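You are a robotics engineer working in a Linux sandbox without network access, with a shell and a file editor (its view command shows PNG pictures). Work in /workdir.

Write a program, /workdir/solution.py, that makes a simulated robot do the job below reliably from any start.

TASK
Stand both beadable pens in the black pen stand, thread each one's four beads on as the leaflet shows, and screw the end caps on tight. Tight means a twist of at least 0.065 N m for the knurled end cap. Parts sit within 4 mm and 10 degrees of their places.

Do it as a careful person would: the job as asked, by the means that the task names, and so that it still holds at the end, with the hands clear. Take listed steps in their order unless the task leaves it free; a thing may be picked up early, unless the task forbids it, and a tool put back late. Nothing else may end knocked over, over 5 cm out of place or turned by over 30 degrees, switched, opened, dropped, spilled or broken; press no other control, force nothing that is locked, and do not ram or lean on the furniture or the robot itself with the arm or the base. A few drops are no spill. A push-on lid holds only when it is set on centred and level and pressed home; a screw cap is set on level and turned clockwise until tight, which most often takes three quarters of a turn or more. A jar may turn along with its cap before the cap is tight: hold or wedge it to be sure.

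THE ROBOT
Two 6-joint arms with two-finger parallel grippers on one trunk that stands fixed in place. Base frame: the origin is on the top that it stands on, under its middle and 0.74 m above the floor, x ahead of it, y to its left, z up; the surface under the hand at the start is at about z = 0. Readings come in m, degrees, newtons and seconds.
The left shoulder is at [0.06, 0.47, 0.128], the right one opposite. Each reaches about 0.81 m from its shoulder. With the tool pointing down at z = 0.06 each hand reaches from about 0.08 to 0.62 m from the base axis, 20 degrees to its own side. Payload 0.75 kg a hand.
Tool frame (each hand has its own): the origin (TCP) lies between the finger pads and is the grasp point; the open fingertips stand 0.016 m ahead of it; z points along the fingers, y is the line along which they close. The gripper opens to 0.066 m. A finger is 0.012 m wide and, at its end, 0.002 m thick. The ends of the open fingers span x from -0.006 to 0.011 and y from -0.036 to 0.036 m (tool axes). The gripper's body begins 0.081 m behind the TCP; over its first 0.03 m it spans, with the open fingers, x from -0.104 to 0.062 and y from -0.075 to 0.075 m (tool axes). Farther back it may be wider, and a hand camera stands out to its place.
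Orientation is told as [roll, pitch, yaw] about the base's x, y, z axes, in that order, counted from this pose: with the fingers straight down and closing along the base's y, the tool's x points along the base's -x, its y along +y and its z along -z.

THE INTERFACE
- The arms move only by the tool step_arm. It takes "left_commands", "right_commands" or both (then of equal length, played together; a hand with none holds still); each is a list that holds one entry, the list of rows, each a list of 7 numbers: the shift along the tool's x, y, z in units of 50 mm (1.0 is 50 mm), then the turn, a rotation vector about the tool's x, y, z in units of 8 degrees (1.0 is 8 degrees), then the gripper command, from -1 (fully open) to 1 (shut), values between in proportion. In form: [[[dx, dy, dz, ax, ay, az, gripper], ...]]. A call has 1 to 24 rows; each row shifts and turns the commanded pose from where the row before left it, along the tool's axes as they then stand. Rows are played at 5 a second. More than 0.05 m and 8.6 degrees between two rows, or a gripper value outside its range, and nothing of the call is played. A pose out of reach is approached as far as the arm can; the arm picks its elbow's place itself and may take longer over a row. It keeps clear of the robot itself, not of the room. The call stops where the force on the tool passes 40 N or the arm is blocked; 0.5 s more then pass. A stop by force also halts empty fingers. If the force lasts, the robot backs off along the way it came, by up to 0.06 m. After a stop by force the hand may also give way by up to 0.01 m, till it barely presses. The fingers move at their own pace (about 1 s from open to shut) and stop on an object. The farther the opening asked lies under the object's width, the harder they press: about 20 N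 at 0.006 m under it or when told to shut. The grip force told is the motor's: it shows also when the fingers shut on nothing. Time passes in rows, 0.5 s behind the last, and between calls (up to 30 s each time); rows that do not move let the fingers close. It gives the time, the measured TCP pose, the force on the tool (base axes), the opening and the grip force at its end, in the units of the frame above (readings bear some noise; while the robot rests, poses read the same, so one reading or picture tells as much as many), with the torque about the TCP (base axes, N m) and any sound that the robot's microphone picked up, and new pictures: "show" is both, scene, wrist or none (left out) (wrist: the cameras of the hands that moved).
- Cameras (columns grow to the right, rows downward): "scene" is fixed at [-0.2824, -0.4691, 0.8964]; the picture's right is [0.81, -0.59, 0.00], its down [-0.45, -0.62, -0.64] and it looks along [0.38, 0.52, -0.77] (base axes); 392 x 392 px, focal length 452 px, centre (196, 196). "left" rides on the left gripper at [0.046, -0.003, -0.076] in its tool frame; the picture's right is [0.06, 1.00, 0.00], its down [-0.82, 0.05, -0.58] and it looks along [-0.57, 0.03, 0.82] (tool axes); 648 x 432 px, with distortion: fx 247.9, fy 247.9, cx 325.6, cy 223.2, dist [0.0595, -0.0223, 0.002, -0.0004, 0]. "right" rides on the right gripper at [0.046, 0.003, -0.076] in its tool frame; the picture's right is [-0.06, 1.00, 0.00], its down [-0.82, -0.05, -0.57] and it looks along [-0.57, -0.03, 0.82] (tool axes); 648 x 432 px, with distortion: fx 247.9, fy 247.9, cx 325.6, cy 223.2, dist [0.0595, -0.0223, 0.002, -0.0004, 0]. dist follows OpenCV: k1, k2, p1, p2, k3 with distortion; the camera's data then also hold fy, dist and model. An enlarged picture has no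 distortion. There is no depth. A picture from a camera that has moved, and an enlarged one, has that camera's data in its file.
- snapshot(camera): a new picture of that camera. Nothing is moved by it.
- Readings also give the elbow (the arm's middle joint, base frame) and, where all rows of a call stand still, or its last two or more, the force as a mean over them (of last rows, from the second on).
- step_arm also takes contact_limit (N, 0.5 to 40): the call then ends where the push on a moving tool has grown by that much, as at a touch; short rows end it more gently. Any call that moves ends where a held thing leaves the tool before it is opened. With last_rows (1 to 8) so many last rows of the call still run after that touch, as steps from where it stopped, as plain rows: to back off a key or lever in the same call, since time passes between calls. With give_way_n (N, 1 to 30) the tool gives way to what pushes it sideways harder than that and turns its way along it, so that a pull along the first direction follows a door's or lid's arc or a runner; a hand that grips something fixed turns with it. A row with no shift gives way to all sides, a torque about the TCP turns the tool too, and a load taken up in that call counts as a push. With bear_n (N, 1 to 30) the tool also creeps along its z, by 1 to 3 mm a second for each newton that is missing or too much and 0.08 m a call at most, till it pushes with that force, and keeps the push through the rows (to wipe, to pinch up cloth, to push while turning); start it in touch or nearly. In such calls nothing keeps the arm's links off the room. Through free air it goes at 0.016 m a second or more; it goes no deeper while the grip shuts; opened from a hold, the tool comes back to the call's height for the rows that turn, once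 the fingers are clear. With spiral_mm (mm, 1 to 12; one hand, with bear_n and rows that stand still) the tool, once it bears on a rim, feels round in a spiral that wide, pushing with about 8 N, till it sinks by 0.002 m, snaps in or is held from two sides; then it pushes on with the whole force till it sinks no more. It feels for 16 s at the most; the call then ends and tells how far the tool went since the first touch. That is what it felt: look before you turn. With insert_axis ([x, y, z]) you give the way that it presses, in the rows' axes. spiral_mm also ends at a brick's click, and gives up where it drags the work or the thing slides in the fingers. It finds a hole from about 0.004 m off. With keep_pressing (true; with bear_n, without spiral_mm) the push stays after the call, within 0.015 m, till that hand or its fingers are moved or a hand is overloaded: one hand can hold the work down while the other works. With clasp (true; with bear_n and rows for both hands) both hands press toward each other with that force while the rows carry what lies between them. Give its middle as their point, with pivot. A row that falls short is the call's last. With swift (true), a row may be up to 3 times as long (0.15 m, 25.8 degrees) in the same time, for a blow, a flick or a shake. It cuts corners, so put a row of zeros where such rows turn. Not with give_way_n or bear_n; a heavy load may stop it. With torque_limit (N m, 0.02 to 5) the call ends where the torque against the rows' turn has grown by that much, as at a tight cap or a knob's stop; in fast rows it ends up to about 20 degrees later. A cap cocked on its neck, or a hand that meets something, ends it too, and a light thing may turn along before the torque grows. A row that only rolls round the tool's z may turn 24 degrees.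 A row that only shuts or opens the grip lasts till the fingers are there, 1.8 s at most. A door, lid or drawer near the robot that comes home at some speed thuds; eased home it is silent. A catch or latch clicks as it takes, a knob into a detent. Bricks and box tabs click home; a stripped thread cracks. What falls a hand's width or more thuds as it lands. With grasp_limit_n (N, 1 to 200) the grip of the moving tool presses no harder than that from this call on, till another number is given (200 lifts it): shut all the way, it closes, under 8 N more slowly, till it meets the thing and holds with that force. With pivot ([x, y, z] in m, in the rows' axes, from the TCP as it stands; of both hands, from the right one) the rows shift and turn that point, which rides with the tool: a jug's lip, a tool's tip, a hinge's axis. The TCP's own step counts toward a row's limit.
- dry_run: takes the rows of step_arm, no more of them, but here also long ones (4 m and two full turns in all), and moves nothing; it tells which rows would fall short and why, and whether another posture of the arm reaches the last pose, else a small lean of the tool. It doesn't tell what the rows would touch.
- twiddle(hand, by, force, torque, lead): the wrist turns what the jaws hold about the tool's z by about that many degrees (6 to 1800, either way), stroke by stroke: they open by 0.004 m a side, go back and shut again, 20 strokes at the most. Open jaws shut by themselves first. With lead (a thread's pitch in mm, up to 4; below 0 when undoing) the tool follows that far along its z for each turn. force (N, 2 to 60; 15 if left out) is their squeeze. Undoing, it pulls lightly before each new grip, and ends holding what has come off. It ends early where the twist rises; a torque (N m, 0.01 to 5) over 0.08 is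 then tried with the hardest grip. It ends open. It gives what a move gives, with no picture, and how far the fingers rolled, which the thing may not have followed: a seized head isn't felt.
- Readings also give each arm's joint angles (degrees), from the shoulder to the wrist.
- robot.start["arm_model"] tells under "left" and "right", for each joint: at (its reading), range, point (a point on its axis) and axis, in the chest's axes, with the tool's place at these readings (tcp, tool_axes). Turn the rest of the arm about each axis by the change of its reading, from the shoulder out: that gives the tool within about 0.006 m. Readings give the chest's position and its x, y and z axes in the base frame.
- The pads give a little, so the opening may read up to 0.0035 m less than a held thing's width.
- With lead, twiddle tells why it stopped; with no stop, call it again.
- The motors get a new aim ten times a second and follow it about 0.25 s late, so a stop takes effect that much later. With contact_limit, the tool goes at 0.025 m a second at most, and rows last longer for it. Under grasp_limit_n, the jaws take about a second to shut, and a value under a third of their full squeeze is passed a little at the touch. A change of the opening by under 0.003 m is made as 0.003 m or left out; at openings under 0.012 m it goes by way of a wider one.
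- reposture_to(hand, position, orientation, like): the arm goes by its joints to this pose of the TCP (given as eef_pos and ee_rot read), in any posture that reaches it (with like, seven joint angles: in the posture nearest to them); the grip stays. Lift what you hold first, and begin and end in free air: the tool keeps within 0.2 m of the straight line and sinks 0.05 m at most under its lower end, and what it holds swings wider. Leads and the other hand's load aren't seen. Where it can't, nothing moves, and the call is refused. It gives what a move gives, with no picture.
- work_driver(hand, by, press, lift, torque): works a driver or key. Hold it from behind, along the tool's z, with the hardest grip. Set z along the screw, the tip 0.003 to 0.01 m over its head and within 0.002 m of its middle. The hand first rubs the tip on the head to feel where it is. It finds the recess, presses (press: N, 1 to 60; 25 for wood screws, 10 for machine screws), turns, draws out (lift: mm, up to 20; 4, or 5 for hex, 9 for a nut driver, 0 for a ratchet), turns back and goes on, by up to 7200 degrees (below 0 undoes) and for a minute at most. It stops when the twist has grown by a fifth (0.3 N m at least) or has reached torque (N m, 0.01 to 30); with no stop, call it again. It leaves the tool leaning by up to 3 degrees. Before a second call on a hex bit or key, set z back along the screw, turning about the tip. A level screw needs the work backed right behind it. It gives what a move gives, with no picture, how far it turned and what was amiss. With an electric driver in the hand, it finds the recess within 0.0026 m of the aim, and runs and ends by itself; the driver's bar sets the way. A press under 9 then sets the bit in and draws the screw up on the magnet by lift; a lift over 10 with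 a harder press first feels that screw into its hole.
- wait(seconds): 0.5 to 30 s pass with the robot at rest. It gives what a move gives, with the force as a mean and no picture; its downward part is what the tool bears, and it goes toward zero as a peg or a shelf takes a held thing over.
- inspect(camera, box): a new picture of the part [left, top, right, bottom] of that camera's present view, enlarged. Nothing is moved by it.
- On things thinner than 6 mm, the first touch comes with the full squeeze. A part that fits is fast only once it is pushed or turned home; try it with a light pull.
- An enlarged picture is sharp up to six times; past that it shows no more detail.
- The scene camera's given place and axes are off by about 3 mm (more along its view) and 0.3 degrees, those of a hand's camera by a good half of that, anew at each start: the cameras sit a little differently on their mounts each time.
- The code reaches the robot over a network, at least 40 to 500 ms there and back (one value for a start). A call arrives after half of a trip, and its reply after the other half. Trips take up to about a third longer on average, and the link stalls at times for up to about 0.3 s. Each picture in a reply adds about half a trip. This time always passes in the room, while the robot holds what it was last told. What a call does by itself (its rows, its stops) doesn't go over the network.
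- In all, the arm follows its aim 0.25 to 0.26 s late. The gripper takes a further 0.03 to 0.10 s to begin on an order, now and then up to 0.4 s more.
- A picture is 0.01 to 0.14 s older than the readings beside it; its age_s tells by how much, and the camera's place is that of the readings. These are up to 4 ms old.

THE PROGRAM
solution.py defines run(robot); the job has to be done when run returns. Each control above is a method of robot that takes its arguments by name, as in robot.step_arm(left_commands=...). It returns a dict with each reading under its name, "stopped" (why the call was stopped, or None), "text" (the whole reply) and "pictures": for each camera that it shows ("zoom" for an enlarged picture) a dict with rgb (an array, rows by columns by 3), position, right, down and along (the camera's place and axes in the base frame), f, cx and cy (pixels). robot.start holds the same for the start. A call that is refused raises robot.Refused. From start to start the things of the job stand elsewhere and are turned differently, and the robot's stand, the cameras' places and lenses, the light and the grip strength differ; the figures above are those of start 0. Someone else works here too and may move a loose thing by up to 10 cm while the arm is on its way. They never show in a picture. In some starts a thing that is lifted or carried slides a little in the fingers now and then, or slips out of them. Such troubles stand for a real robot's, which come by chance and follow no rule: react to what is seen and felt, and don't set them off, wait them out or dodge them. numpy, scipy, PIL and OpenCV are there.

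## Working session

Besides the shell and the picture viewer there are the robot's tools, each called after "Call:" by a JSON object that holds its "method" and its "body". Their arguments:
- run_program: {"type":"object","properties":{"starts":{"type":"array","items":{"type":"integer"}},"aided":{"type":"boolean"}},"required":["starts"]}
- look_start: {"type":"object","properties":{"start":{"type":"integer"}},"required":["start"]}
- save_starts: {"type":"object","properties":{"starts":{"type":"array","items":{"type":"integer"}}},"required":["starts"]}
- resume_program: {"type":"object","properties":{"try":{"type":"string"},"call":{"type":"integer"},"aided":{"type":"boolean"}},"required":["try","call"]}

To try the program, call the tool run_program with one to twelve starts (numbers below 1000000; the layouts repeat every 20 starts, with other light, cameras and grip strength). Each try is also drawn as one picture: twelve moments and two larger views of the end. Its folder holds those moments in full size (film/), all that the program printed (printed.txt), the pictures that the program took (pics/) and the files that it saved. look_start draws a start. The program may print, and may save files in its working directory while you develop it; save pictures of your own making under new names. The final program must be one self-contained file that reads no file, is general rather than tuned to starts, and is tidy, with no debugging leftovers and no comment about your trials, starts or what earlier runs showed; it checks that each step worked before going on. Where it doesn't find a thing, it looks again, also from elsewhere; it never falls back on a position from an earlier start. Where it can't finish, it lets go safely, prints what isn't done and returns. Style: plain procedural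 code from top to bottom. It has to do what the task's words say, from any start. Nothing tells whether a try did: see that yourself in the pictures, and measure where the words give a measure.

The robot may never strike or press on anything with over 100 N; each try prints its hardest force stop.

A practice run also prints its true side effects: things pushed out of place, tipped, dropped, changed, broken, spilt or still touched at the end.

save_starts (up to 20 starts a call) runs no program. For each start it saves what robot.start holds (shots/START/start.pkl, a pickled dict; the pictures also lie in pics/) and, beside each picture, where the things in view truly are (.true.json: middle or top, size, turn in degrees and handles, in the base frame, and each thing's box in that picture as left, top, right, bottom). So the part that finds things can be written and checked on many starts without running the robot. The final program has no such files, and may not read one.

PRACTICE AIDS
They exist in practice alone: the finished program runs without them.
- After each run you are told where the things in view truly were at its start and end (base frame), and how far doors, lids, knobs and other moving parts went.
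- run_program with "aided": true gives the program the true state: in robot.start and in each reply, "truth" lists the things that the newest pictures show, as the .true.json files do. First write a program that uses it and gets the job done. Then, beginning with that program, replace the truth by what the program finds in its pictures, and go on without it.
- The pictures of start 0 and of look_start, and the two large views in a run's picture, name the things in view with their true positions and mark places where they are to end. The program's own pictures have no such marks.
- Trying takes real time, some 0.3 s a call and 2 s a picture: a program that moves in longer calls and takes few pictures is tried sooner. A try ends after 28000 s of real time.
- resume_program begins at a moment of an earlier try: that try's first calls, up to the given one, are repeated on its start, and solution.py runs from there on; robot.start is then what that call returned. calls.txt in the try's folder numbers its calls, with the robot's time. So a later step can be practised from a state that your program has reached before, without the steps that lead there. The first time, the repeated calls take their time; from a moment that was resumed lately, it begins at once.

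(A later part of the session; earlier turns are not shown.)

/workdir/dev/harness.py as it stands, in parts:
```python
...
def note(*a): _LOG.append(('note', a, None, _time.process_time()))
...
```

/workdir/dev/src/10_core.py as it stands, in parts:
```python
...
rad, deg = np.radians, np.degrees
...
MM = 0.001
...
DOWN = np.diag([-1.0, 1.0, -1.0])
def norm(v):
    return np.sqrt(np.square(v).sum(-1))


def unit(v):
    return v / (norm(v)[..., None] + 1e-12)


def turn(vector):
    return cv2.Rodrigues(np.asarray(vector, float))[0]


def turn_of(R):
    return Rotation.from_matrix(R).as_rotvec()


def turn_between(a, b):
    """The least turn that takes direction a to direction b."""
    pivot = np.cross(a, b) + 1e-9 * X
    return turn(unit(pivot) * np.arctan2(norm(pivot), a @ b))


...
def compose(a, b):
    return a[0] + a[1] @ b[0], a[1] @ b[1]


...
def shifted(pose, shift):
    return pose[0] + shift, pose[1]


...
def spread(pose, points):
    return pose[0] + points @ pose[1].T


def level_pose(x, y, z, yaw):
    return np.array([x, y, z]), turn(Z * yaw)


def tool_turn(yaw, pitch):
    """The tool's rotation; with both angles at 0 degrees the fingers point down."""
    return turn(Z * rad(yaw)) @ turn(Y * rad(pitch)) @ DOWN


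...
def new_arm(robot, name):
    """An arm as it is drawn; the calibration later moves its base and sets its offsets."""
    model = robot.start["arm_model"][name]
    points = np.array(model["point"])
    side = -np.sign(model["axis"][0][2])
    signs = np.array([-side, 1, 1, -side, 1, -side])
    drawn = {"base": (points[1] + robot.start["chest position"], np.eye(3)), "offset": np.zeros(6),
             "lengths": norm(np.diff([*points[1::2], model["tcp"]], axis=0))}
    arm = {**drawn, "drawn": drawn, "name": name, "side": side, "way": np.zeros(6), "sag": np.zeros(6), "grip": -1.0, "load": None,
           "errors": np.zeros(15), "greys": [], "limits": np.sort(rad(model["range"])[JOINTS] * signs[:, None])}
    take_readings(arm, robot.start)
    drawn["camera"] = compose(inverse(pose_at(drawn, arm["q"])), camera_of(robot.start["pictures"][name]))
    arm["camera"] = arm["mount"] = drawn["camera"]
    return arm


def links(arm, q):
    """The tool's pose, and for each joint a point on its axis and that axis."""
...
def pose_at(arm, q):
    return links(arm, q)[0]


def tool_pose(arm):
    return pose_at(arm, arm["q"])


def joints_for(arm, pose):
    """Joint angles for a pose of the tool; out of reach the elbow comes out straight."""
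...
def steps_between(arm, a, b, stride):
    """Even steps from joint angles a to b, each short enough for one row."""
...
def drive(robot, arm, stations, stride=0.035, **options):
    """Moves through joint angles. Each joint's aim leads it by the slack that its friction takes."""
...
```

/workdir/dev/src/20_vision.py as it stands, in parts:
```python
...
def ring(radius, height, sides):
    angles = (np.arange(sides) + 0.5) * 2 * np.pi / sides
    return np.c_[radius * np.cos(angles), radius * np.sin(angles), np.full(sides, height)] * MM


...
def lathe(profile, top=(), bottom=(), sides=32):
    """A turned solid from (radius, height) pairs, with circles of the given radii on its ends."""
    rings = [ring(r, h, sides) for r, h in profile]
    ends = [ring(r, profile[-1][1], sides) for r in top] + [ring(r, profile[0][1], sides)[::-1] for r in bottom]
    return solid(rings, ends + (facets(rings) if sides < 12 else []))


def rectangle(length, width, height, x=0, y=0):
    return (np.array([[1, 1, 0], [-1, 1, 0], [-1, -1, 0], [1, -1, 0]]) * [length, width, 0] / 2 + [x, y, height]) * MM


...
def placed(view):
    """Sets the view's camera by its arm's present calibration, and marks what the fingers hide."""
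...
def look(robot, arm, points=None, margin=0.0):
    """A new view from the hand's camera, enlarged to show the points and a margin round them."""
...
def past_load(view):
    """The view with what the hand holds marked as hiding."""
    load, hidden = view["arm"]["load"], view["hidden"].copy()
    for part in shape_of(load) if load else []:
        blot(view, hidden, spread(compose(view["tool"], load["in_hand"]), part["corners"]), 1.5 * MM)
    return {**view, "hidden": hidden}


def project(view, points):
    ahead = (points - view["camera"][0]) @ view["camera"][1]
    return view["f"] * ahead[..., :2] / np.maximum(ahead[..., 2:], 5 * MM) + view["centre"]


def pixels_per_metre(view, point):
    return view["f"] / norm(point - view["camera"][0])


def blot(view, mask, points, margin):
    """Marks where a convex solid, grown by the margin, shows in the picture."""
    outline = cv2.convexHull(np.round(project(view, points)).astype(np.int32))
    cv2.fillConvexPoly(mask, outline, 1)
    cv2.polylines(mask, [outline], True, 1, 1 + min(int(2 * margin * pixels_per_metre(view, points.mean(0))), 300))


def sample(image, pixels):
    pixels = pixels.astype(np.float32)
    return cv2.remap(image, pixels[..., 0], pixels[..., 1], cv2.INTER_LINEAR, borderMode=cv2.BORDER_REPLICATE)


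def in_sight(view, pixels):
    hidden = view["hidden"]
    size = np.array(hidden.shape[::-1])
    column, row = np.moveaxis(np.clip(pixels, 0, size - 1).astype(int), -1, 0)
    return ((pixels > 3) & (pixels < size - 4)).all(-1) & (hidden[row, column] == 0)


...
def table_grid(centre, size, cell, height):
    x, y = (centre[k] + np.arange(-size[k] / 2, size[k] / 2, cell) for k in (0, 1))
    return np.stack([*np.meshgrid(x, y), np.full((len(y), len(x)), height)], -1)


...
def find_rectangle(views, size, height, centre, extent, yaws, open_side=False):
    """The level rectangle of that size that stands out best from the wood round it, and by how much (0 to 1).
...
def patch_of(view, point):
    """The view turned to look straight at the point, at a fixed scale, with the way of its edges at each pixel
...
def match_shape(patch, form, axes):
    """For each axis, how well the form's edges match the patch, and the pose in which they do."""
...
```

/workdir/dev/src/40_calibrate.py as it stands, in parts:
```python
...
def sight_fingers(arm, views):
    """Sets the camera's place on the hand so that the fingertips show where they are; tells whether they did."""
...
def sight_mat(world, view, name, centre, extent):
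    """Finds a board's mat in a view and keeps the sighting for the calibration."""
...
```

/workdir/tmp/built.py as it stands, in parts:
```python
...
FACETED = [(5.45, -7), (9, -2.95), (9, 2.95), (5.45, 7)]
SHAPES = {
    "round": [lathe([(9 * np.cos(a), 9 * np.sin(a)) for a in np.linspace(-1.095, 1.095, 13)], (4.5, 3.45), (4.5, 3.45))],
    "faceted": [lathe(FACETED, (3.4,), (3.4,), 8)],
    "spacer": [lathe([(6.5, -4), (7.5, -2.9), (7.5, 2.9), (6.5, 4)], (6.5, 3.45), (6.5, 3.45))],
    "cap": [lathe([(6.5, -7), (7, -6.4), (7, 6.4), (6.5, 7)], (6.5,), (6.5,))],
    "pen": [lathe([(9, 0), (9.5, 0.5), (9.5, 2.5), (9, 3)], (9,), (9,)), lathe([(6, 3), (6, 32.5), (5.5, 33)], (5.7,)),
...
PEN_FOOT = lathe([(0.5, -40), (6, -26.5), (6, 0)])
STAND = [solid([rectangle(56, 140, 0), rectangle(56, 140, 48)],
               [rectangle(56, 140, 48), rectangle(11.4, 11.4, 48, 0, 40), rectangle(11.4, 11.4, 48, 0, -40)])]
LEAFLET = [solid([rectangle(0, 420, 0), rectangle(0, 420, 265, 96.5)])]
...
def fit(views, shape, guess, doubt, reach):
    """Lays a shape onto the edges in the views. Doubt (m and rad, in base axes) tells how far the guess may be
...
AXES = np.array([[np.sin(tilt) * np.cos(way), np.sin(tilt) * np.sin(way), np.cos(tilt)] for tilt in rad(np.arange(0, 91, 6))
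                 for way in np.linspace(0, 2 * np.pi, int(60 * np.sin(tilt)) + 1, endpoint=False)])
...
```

```bash
cd /workdir/dev; cat > src/30_plan.py <<'E'


# Keeping clear. The arm is a set of balls, and all else a set of rounded boxes.

HAND_BODY = np.array([[x, y, -100, 29] for x in (-8, 6) for y in range(-57, 58, 19)] +
                     [[50, 0, -83, 22], [-42, 0, -120, 29], [-80, 0, -127, 40], [0, 0, -145, 48], [0, 0, -195, 50]]) * MM
PEN_BALLS = np.array([[0, 0, z, 9.5 if z == 0 else 6] for z in range(-36, 97, 6)]) * MM
PINS = [(-60, -52), (-60, 0), (-60, 52), (-10, -26), (-10, 26)]
LEAFLET_LEAN = rad(20)
TABLE = level_pose(0, 0, 0, 0)


def hand_balls(opening):
    back = np.array([1, 3, 6, 10, 16, 24, 34, 46, 61, 78]) * MM
    r = np.minimum(1.5 * MM + 0.22 * back, 20 * MM) / 2
    across = (-2 * MM - 0.28 * back + r, 3 * MM - 0.02 * back, 8 * MM + 0.26 * back - r)
    fingers = [np.c_[x, side * (opening / 2 + 0.05 * back + r), 16 * MM - back, r + 0.04 * back] for x in across for side in (-1, 1)]
    return np.vstack([*fingers, HAND_BODY])


def moved_balls(pose, balls):
    return np.c_[spread(pose, balls[:, :3]), balls[:, 3]]


def laden_balls(arm):
    balls, load = hand_balls(arm["width"]), arm["load"]
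    if not load:
        return balls
    return np.vstack([balls, moved_balls(load["in_hand"], PEN_BALLS if load["form"] == "pen" else np.array([[0, 0, 0, 9 * MM]]))])


def box_on(pose, middle, size, rounding=0.0):
    return spread(pose, np.multiply(middle, MM)), pose[1], np.multiply(size, MM / 2), rounding * MM


def floors(world):
    """The boxes that loose things can lie on."""
    boxes = [box_on(TABLE, [0, 0, -500], [4000, 4000, 1000])]
    boxes += [box_on(board, [0, 0, 0], [180, 160, 12]) for board in world["boards"].values()]
    boxes += [box_on(board, [58, 0, 25], [33, 33, 50]) for board in world["boards"].values()]
    return boxes + ([box_on(world["stand"], [0, 0, 24], [56, 140, 48])] if world["stand"] else [])


def fixtures(world):
    """The scene camera's mast, the arms' feet and the leaflet, or the room that the leaflet may take."""
    boxes = [box_on(TABLE, [0, 0, 10], [0, 0, 40], 58), box_on((X * 0.02, turn(Y * rad(-18))), [0, 0, 300], [0, 0, 600], 34)]
    boxes += [box_on(TABLE, arm["base"][0] * [1000, 1000, 0], [100, 100, 0], 55) for arm in world["arms"]]
    if not world["leaflet"]:
        return boxes + [box_on(TABLE, [480, 0, 140], [500, 800, 280])]
    face = compose(world["leaflet"], (np.zeros(3), turn(Y * LEAFLET_LEAN)))
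    return boxes + [box_on(face, [0, 0, 142], [0, 430, 284], 6), box_on(world["leaflet"], [150, 0, 135], [100, 430, 270])]


def boxes_of(thing):
    if thing["pose"] is None:
        return []
    if thing["form"] == "pen":
        return [box_on(thing["pose"], [0, 0, 50], [0, 0, 92], 9.5), box_on(thing["pose"], [0, 0, -17], [0, 0, 34], 6)]
    return [box_on(thing["pose"], [0, 0, 0], [0, 0, 0], 9)]


def obstacles(world, without=None):
    """All that the arms must not touch, but for one thing."""
    boxes = floors(world) + fixtures(world)
    boxes += [box_on(TABLE, [0, side * 1080, 0], [4000, 1000, 4000]) for side in (-1, 1)]
    boxes += [box_on(board, [x, y, 6], [0, 0, 5], 1.8) for board in world["boards"].values() for x, y in PINS]
    boxes += [box for thing in world["pens"] + world["parts"] if thing is not without for box in boxes_of(thing)]
    return stacked(boxes)


def stacked(boxes):
    return [np.array(values) for values in zip(*boxes)]


def gaps(balls, boxes):
    """How far each ball is from each box."""
    middles, turns, halves, roundings = boxes
    beyond = np.abs((balls[:, :3] - middles[:, None]) @ turns) - halves[:, None]
    return (norm(np.maximum(beyond, 0)) + np.minimum(beyond.max(-1), 0) - roundings[:, None] - balls[:, 3]).T


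def floor_under(world, points):
    height = np.zeros(np.shape(points)[:-1])
    for middle, R, half, _ in floors(world):
        height = np.maximum(height, (middle[2] + half[2]) * (np.abs((points - middle) @ R) < half)[..., :2].all(-1))
    return height


def clearance(arm, q, balls, boxes):
    """The least gap between the arm at these joint angles and the boxes."""
    pose, (_, shoulder, elbow, wrist, _, _), _ = links(arm, q)
    limbs = np.vstack([np.linspace(wrist, elbow, 6)[1:], [0.75 * elbow + 0.25 * shoulder]])
    return gaps(np.vstack([moved_balls(pose, balls), np.c_[limbs, np.full(6, 0.045)]]), boxes).min()


def strain(arm, q):
    """0 for an easy posture, growing toward the joints' limits, infinite at them."""
    low, high = arm["limits"].T.copy()
    low[2:5], high[3] = rad([22, -80, 22]), rad(80)
    low[0], high[0] = np.sort(rad([-55, 130]) * -arm["side"])
    room = deg(np.minimum(q - low, high - q))
    return np.inf if room.min() < 4 else float(np.square(np.maximum(1 - room / 25, 0)).sum())


def trouble(arm, poses, balls, boxes):
    """How awkward it is to go through poses that end near things; infinite where it can't be done."""
    joints = [joints_for(arm, pose) for pose in poses]
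    worst = max(strain(arm, q) for q in joints)
    if worst == np.inf or np.ptp(joints, axis=0).max() > 2:
        return np.inf
    room = [clearance(arm, q, balls, boxes) for q in joints]
    return worst + 2 * max(1 - min(room[:-1]) / (7 * MM), 0) ** 2 if min(room) > 0.7 * MM else np.inf


def holding(point, target, R):
    """The tool's pose that has a point of the tool at the target."""
    return target - R @ point, R


# Getting about

def raised(arm, q, height):
    """The posture with the tool lifted to a height, drawn in as far as the reach asks."""
    p, R = pose_at(arm, q)
    if p[2] >= height:
        return q
    behind = arm["base"][0] + R[:, 2] * arm["lengths"][2]
    wrist = np.r_[p[:2], height] - behind
    flat = norm(wrist[:2])
    wrist[:2] *= np.clip(flat, 0.2, np.sqrt(max(0.585 ** 2 - wrist[2] ** 2, 0.04))) / flat
    lifted = joints_for(arm, (behind + wrist, R))
    lifted[5] = q[5] + (lifted[5] - q[5] + np.pi) % (2 * np.pi) - np.pi
    return np.clip(lifted, arm["limits"][:, 0] + rad(4), arm["limits"][:, 1] - rad(4))


def ways_between(arm, start, end):
    """Ways from one posture to another: ever higher ones, and at last with the arm drawn in."""
    for height in (0, 0.05, 0.08, 0.12, 0.17, 0.22, 0.27, 0.33):
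        yield [start, raised(arm, start, height), raised(arm, end, height), end]
    for height in (0.12, 0.2, 0.28):
        ends = raised(arm, start, height), raised(arm, end, height)
        yield [start, ends[0], *(np.r_[q[0], rad([-15, 85, 0, 110]), q[5]] for q in ends), ends[1], end]


def travel(robot, world, arm, goal):
    """Takes the tool to a pose by the lowest way that keeps clear; gives why it was stopped, or None."""
    start, end = arm["q"], joints_for(arm, goal)
    boxes, balls = obstacles(world), laden_balls(arm)
    ends = [(q, clearance(arm, q, balls, boxes)) for q in (start, end)]
    best = -np.inf, None
    for stations in ways_between(arm, start, end):
        spare = np.inf
        for q in (q for a, b in zip(stations, stations[1:]) for q in steps_between(arm, a, b, 0.012)):
            wanted = min(0.02, *(gap + 0.06 * np.abs(q - at).max() for at, gap in ends))
            spare = min(spare, clearance(arm, q, balls, boxes) - wanted)
            if spare < best[0]:
                break
        best = max(best, (spare, stations), key=lambda way: way[0])
        if spare > -3 * MM:
            break
    if best[0] < -14 * MM:
        return "no clear way"
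    for before, q in zip(best[1], best[1][1:]):
        if np.abs(q - before).max() > 1e-6:
            stopped = drive(robot, arm, [q], 0.025 if arm["load"] else 0.04)
            if stopped:
                return stopped
    return None


def park(robot, world, arm):
    if not arm["parked"]:
        arm["parked"] = not travel(robot, world, arm, (arm["base"][0] + [0.2, 0, 0.18], DOWN))


def employ(robot, world, arm):
    """Gets the other arm out of this one's way."""
    for other in world["arms"]:
        if other is not arm:
            park(robot, world, other)
    arm["parked"] = False
    return arm


def nearer_arm(world, point):
    return min(world["arms"], key=lambda arm: norm(arm["base"][0] - point))


def go_and_face(robot, world, arm, point, distance, dislike):
    """Takes the hand's camera to where it sees a point just over the fingertips, from about that distance.
    dislike rates each direction from the point to the camera, with its joint angles. Tells whether it got there."""
    boxes, balls, options = obstacles(world), laden_balls(arm), []
    for farther in (1, 1.2):
        sighted = arm["camera"][0] + unit(Z - X * (0.22 if arm["load"] else 0.36)) * distance * farther
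        for pitch in range(-30, 46, 15):
            for yaw in range(-180, 180, 20):
                pose = holding(sighted, point, tool_turn(yaw, pitch))
                q, way = joints_for(arm, pose), unit(spread(pose, arm["camera"][0]) - point)
                options.append((dislike(way, q) + strain(arm, q) + farther + 0.15 * norm(q - arm["q"]), pose, q, way))
    tries = 0
    for cost, pose, q, way in sorted(options, key=lambda option: option[0]):
        sightline = np.c_[point + np.outer(np.arange(0.03, 0.15, 0.01), way), np.full(12, 7 * MM)]
        if cost < np.inf and tries < 3 and clearance(arm, q, balls, boxes) > 0.015 and gaps(sightline, boxes).min() > 0:
            tries += 1
            if not travel(robot, world, arm, pose):
                return True
    return False
E
python - <<'E'
s=open('src/10_core.py').read()
s=s.replace('"grip": -1.0, "load": None,','"grip": -1.0, "load": None, "parked": False,')
open('src/10_core.py','w').write(s)
s=open('src/40_calibrate.py').read()
s+='''

def find_leaflet(world, views):
    middle = np.mean([board[0] for board in world["boards"].values()], 0)
    guess, score = find_rectangle(views, (0.06, 0.42), 0, middle + X * 0.25, (0.36, 0.3), rad(np.arange(-30, 31, 2)), True)
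    if score > 0.12:
        world["leaflet"] = fit(views, LEAFLET, shifted(guess, guess[1] @ X * -0.03), [0.01, 0.02, MM, 0.003, 0.003, 0.05], 12 * MM)[0]


def view_board(robot, world, arm, name, distance):
    """Sights a board from a posture unlike those that this arm has sighted from."""
    taken = [sighting["view"]["q"] for sighting in world["sightings"] if sighting["view"]["arm"] is arm] + [arm["q"]]
    board = world["boards"][name]
    if go_and_face(robot, world, arm, board[0], distance, lambda way, q: -norm((taken - q) * [2, 1.5, 1.5, 1.5, 1.5, 0.5]).min()):
        view = look(robot, arm, board[0], 0.16)
        sight_mat(world, view, name, board[0], (0.12, 0.12))
        return [view]
    return []


def calibrate(robot, world):
    """Finds the boards and the leaflet and sets both arms right; gives the views taken, or None if it failed."""
    views = []
    for arm in world["arms"]:
        employ(robot, world, arm)
        for x, y in ((0.2, 0.19), (0.12, 0.12), (0.28, 0.26), (0.12, 0.26), (0.28, 0.12)):
            centre = np.array([x, y * arm["side"], 0])
            if go_and_face(robot, world, arm, centre, 0.44, lambda way, q: -4 * way[2]):
                fingers = sight_fingers(arm, [look(robot, arm, spread(tool_pose(arm), Z * 0.012), 0.028)])
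                views.append(look(robot, arm))
                if fingers:
                    sight_mat(world, views[-1], arm["name"], centre, (0.36, 0.34))
            if arm["name"] in world["boards"]:
                break
        else:
            return None
    find_leaflet(world, views)
    for arm, other in (world["arms"][::-1], world["arms"]):
        employ(robot, world, arm)
        for name, distance in [(arm["name"], 0.4)] * 2 + [(other["name"], 0.4)] * 2 + [(arm["name"], 0.3)] * 3:
            views += view_board(robot, world, arm, name, distance)
    views = [placed(view) for view in views]
    find_leaflet(world, views)
    counts = [sum(sighting["view"]["arm"] is arm for sighting in world["sightings"]) for arm in world["arms"]]
    return views if world["leaflet"] and min(counts) >= 4 else None
'''
open('src/40_calibrate.py','w').write(s)
E
cat > src/50_find.py <<'E'


# Finding things. Colours are given as their shares of red, green and blue.

COLOURS = [("red", 0.65, 0.17), ("green", 0.24, 0.5), ("blue", 0.18, 0.27), ("purple", 0.36, 0.2), ("yellow", 0.51, 0.38),
           ("yellow", 0.41, 0.39), ("grey", 0.34, 0.34), ("grey", 0.42, 0.34), ("pink", 0.52, 0.22), ("teal", 0.13, 0.44)]
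PARTS = {"red": ("red", "round"), "green": ("green", "round"), "blue": ("blue", "round"), "purple": ("purple", "round"),
         "yellow": ("yellow", "faceted"), "gold": ("yellow", "spacer"), "white": ("grey", "faceted"),
         "silver": ("grey", "spacer"), "cap": ("grey", "cap")}
LEAST_MATCH = {"round": 52, "faceted": 75, "spacer": 52, "cap": 56}
HALF_HEIGHT = {"round": 8 * MM, "faceted": 7 * MM, "spacer": 4 * MM, "cap": 7 * MM}
BARREL, BARREL_TOP, ROD_TIP, PEN_POINT = 18 * MM, 33 * MM, 96 * MM, -40 * MM


def colour_index(arm, rgb):
    balanced = (rgb + 1.0) / np.median(arm["greys"], 0)
    shares = balanced / balanced.sum(-1, keepdims=True)
    return norm(shares[..., None, :] - np.array([[r, g, 1 - r - g] for _, r, g in COLOURS])).argmin(-1)


def colour_at(view, point, radius):
    """The name of the colour that shows round a point."""
    steps = np.linspace(-0.75, 0.75, 15) * radius * pixels_per_metre(view, point)
    rgb = sample(view["rgb"], project(view, point) + np.stack(np.meshgrid(steps, steps), -1)).reshape(-1, 3)
    true_to_life = rgb.max(1) < 245
    return COLOURS[colour_index(view["arm"], np.median(rgb[true_to_life] if true_to_life.mean() > 0.1 else rgb, 0))][0]


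def stack_height(pen):
    return BARREL_TOP + sum(2 * HALF_HEIGHT[part["form"]] for part in pen["stack"])


def shape_of(thing):
    if thing["form"] != "pen":
        return SHAPES[thing["form"]]
    shape, height = SHAPES["pen"][:2], BARREL_TOP
    for part in thing["stack"]:
        body = lathe([(0.96 * r, h) for r, h in FACETED], (5.2,)) if part["form"] == "faceted" else SHAPES[part["form"]][0]
        shape = shape + [lifted(body, height + HALF_HEIGHT[part["form"]])]
        height += 2 * HALF_HEIGHT[part["form"]]
    if height < ROD_TIP:
        shape = shape + [lathe([(2, height / MM), (2, 95), (1, 96)])]
    return shape + ([] if thing["upright"] else [PEN_FOOT])


def lowest(thing, R):
    """How far the thing, so turned, reaches below its origin."""
    return -min((part["corners"] @ R[2]).min() for part in shape_of(thing))


def settled(world, view, part, pose):
    """The pose moved along the line of sight to where the part rests on what is under it."""
    eye = view["camera"][0]
    point = pose[0]
    for _ in range(2):
        height = floor_under(world, point) + lowest(part, pose[1])
        point = eye + (pose[0] - eye) * (height - eye[2]) / (pose[0][2] - eye[2])
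    return point, pose[1]


def spots_in(world, view, centre):
    """The places round a centre where something small stands out from all that is round it."""
    ring_steps = np.round(ring(7000, 0, 16)[:, :2]).astype(int)
    loose = [box for thing in world["pens"] for box in boxes_of(thing)]
    spots = []
    for level, hiding in ((0.011, floors(world)[3:]), (0.056, [])):
        grid = table_grid(centre, (0.44, 0.44), 2 * MM, level)
        pixels = project(view, grid)
        covered = {**view, "hidden": view["hidden"].copy()}
        for middle, R, half, rounding in hiding + fixtures(world) + loose:
            corners = spread((middle, R), np.vstack([rectangle(2000, 2000, z) for z in (-1000, 1000)]) * half)
            if ((corners - view["camera"][0]) @ view["camera"][1][:, 2]).max() > 0.05:
                blot(view, covered["hidden"], corners, rounding + 1.5 * MM)
        seen = in_sight(covered, pixels) & (np.abs(floor_under(world, grid) - level) < 0.02)
        tone = np.log(sample(cv2.medianBlur(view["rgb"], 3), pixels) + np.float32(12))
        tone = np.dstack([tone[..., 1], 2.5 * (tone[..., 0] - tone[..., 1]), 2.5 * (tone[..., 2] - tone[..., 1])])
        weight = cv2.GaussianBlur(seen.astype(np.float32), (0, 0), 1.3)
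        tone = cv2.GaussianBlur(cv2.medianBlur(tone, 3) * seen[..., None], (0, 0), 1.3) / (weight[..., None] + 1e-6)
        unlike = np.sort([np.where(np.roll(seen, step, (0, 1)), norm(tone - np.roll(tone, step, (0, 1))), 9) for step in ring_steps], 0)
        standing = cv2.GaussianBlur(np.where(seen & (unlike[8] < 9), unlike[1], 0), (0, 0), 1.2)
        peaks = (standing == cv2.dilate(standing, np.ones((7, 7)))) & (standing > 0.09)
        spots += list(zip(standing[peaks], grid[peaks]))
    return [spot for _, spot in sorted(spots, key=lambda spot: -spot[0])]


def weigh(view, point):
    """For each part of the colour that shows at a point, its match for each axis and the poses of those."""
    patch, colour = patch_of(view, point), colour_at(view, point, 6 * MM)
    names = [name for name in PARTS if PARTS[name][0] == colour] if patch["seen"].mean() > 0.6 else []
    return {name: match_shape(patch, PARTS[name][1], AXES) for name in names}


def resting_bonus(name):
    """Parts mostly lie on an end, and caps also on their side."""
    return 8 * (AXES[:, 2] > 0.999) + 8 * (AXES[:, 2] < 0.01) * (name == "cap") - LEAST_MATCH[PARTS[name][1]]


def survey(robot, world, centre, lean):
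    """Looks at the table round a centre, from the side that lean points to, and notes the parts that are new."""
    arm = employ(robot, world, nearer_arm(world, centre))
    if not go_and_face(robot, world, arm, centre, 0.32, lambda way, q: 4 * norm(way - unit(Z + lean))):
        return
    for spot in spots_in(world, look(robot, arm, centre, 0.16), centre)[:12]:
        if all(norm(part["pose"][0] - spot) > 13 * MM for part in world["parts"]):
            view = look(robot, arm, spot, 0.02)
            found = [((scores + resting_bonus(name)).max(), name, poses[(scores + resting_bonus(name)).argmax()])
                     for name, (scores, poses) in weigh(view, spot).items()]
            score, name, pose = max(found, key=lambda option: option[0], default=(-99, None, None))
            note("spot", spot, name, score)
            if score > -8:
                part = {"name": name, "form": PARTS[name][1], "sure": False}
                world["parts"].append({**part, "pose": settled(world, view, part, pose)})


def hole_at(view, point, R):
    """Whether the end of a cap that lies at this point shows its dark hole."""
    middle, round_it = (np.median(sample(view["rgb"], project(view, spread((point, R), ring(radius, 0, 16)))[None]))
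                        for radius in (1.2, 4.6))
    return middle < 0.55 * round_it


def examine(robot, world, part):
    """Looks at a part from near by, from as many sides as it takes to be sure of its name and its axis."""
    arm = employ(robot, world, nearer_arm(world, part["pose"][0]))
    totals, ways, misses = {}, [], 0

    def dislike(way, q):
        return 4 * (1 - abs(way @ part["pose"][1][:, 2])) + sum(3 * max(1 - norm(way - other) / 0.6, 0) for other in ways)

    while len(ways) < 5 and misses < 2 and go_and_face(robot, world, arm, part["pose"][0], 0.16, dislike):
        view = look(robot, arm, part["pose"][0], 0.02)
        ways.append(unit(view["camera"][0] - part["pose"][0]))
        weighed = weigh(view, part["pose"][0])
        note("examine", part["name"], part["pose"], {n: (s + resting_bonus(n)).max() for n, (s, p) in weighed.items()})
        if all((scores + resting_bonus(name)).max() < 0 for name, (scores, _) in weighed.items()):
            misses += 1
            continue
        totals = {name: totals.get(name, 0) + scores + resting_bonus(name) for name, (scores, _) in weighed.items()}
        name = max(totals, key=lambda name: totals[name].max())
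        best = totals[name].argmax()
        part.update(name=name, form=PARTS[name][1])
        pose = fit([view], shape_of(part), weighed[name][1][best], [2 * MM] * 3 + [0.03] * 3, 0.8 * MM)[0]
        point, R = pose
        part["pose"] = point, R if best else turn_between(R[:, 2], Z) @ R
        facing = ways[-1] @ R[:, 2]
        rivals = [totals[other] for other in totals if other != name] + [totals[name][np.abs(AXES @ AXES[best]) < np.cos(rad(30))]]
        if totals[name][best] - max(rival.max() for rival in rivals) > 10 and (abs(facing) > 0.55 or name != "cap"):
            if name == "cap" and hole_at(view, point + R[:, 2] * np.sign(facing) * 7 * MM, R) == (facing > 0):
                part["pose"] = point, part["pose"][1] @ DOWN
            part["sure"] = True
            note("examined", name, part["pose"])
            return
    forget(world, part)


def forget(world, part):
    world["parts"] = [other for other in world["parts"] if other is not part]


def search_points(world, near):
    """Places to survey, and from which side: first round a point, then all over the table, then from other sides."""
    grid = [np.array([x, y, 0]) for x in (0.05, 0.2, 0.35) for y in np.arange(-0.45, 0.46, 0.18)]
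    grid += [np.array([0.5, y, 0]) for y in (-0.45, -0.3, 0.3, 0.45)]
    points = [near * [1, 1, 0]] + sorted(grid, key=lambda point: norm(point - near))
    leans = [-0.35 * X, 0.35 * Y, -0.35 * Y, 0.3 * X]
    return ([(point, leans[k % 3]) for k, point in enumerate(points[:7])] + [(point, leans[k % 3 + 1]) for k, point in enumerate(points)] +
            [(point, leans[(k + 1) % 3]) for k, point in enumerate(points[7:])])


def locate(robot, world, name, near):
    """The loose part of that name that is nearest to a point, after as much looking as it takes; or None."""
    for place in [None, *search_points(world, near)]:
        if place:
            survey(robot, world, *place)
        alike = [part for part in world["parts"] if PARTS[part["name"]][0] == PARTS[name][0]]
        for part in sorted(alike, key=lambda part: (part["name"] != name, norm(part["pose"][0] - near))):
            if not part["sure"]:
                examine(robot, world, part)
            if part["sure"] and part["name"] == name:
                return part
    return None


def sight_part(view, part, pose, spread_of_axis):
    """The part's exact pose near an expected one whose axis may be off by so many degrees; None if it isn't there."""
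    axis = pose[1][:, 2]
    axes = AXES[AXES[:, 2] >= np.cos(rad(spread_of_axis)) - 1e-6] @ turn_between(Z, axis).T
    scores, poses = match_shape(patch_of(view, pose[0]), part["form"], axes)
    guess = poses[(scores - 40 * (1 - axes @ axis)).argmax()]
    doubt = [2 * MM] * 3 + [rad(1 + spread_of_axis / 8)] * 3
    found, share, _ = fit([view], shape_of(part), guess, doubt, 0.8 * MM)
    note("sight", part["name"], pose, found, scores.max(), share, colour_at(view, found[0], 6 * MM))
    there = scores.max() > 0.7 * LEAST_MATCH[part["form"]] and colour_at(view, found[0], 6 * MM) == PARTS[part["name"]][0]
    return found if there else None


def pen_points(pose, low=0.0, high=ROD_TIP):
    return spread(pose, np.outer([low, high], Z))


def sight_pen(views, pen, pose, shift, lean):
    """The pen's exact pose near an expected one that may be off by a shift and a lean, with the share of its edges
    that was found; the share is 0 unless its barrel's colour shows."""
    shape, doubt = shape_of(pen), [shift, shift, shift / 2 if pen["upright"] else shift, rad(lean), rad(lean), rad(lean)]
    for reach in (4 * MM, 1.2 * MM):
        pose, share, _ = fit(views, shape, pose, doubt, reach)
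    coloured = pen["stack"] or any(colour_at(view, spread(pose, Z * BARREL), 4 * MM) == pen["name"] for view in views)
    note("pen", pen["name"], len(views), shape, pose, share, coloured)
    return pose, share * bool(coloured)


def find_stand(world, views, centre, extent):
    guess, score = find_rectangle(views, (0.056, 0.14), 0.048, centre, extent, rad(np.arange(-60, 61, 3)))
    if score > 0.4:
        pose, share, _ = fit(views, STAND, guess, [0.01, 0.01, MM, 0.003, 0.003, 0.1], 8 * MM)
        note("stand", score, share, pose)
        if share > 0.4:
            move_stand(world, pose)
            return True
    return False


def move_stand(world, pose):
    world["stand"] = level_pose(*pose[0][:2], 0, turn_of(pose[1])[2])
    for pen in world["pens"]:
        if pen["seated"]:
            pen["pose"] = seat_of(world, pen)


def seat_of(world, pen):
    return compose(world["stand"], (np.array([0, pen["hole"], 0.048]), np.eye(3)))


def refind_stand(robot, world, arm):
    """Looks for the stand anew, from three sides."""
    middle = np.mean([board[0] for board in world["boards"].values()], 0)
    centre, views = world["stand"][0] if world["stand"] else middle, []
    for lean in (-0.3 * X, 0.3 * Y, -0.3 * Y):
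        if go_and_face(robot, world, arm, centre + Z * 0.15, 0.22, lambda way, q: 4 * norm(way - unit(Z + lean))):
            views.append(past_load(look(robot, arm)))
    return bool(views) and find_stand(world, views, centre, (0.3, 0.3))
E
```

```text
(no output)
```

```bash
cd /workdir; ls; ls dev dev/src; wc -l dev/src/*.py
```

```text
dev
pics
runs
shots
solution.py
start0
tmp
dev:
an_axis.py
an_big.py
an_cal.py
an_col.py
an_depth.py
an_dims.py
an_fing.py
an_fing2.py
an_fing3.py
an_lag.py
an_model.py
an_model2.py
an_parts.py
an_pen.py
an_pins.py
an_show.py
base0.py
base1.py
base2.py
calib.py
calib2.py
exp13.py
exp16.py
exp17.py
exp18.py
fing.py
harness.py
kin.py
lib.py
logs.py
mont.py
plot.py
src
src_v1

dev/src:
10_core.py
20_vision.py
30_plan.py
40_calibrate.py
50_find.py
  225 dev/src/10_core.py
  313 dev/src/20_vision.py
  207 dev/src/30_plan.py
  107 dev/src/40_calibrate.py
  241 dev/src/50_find.py
 1093 total
```

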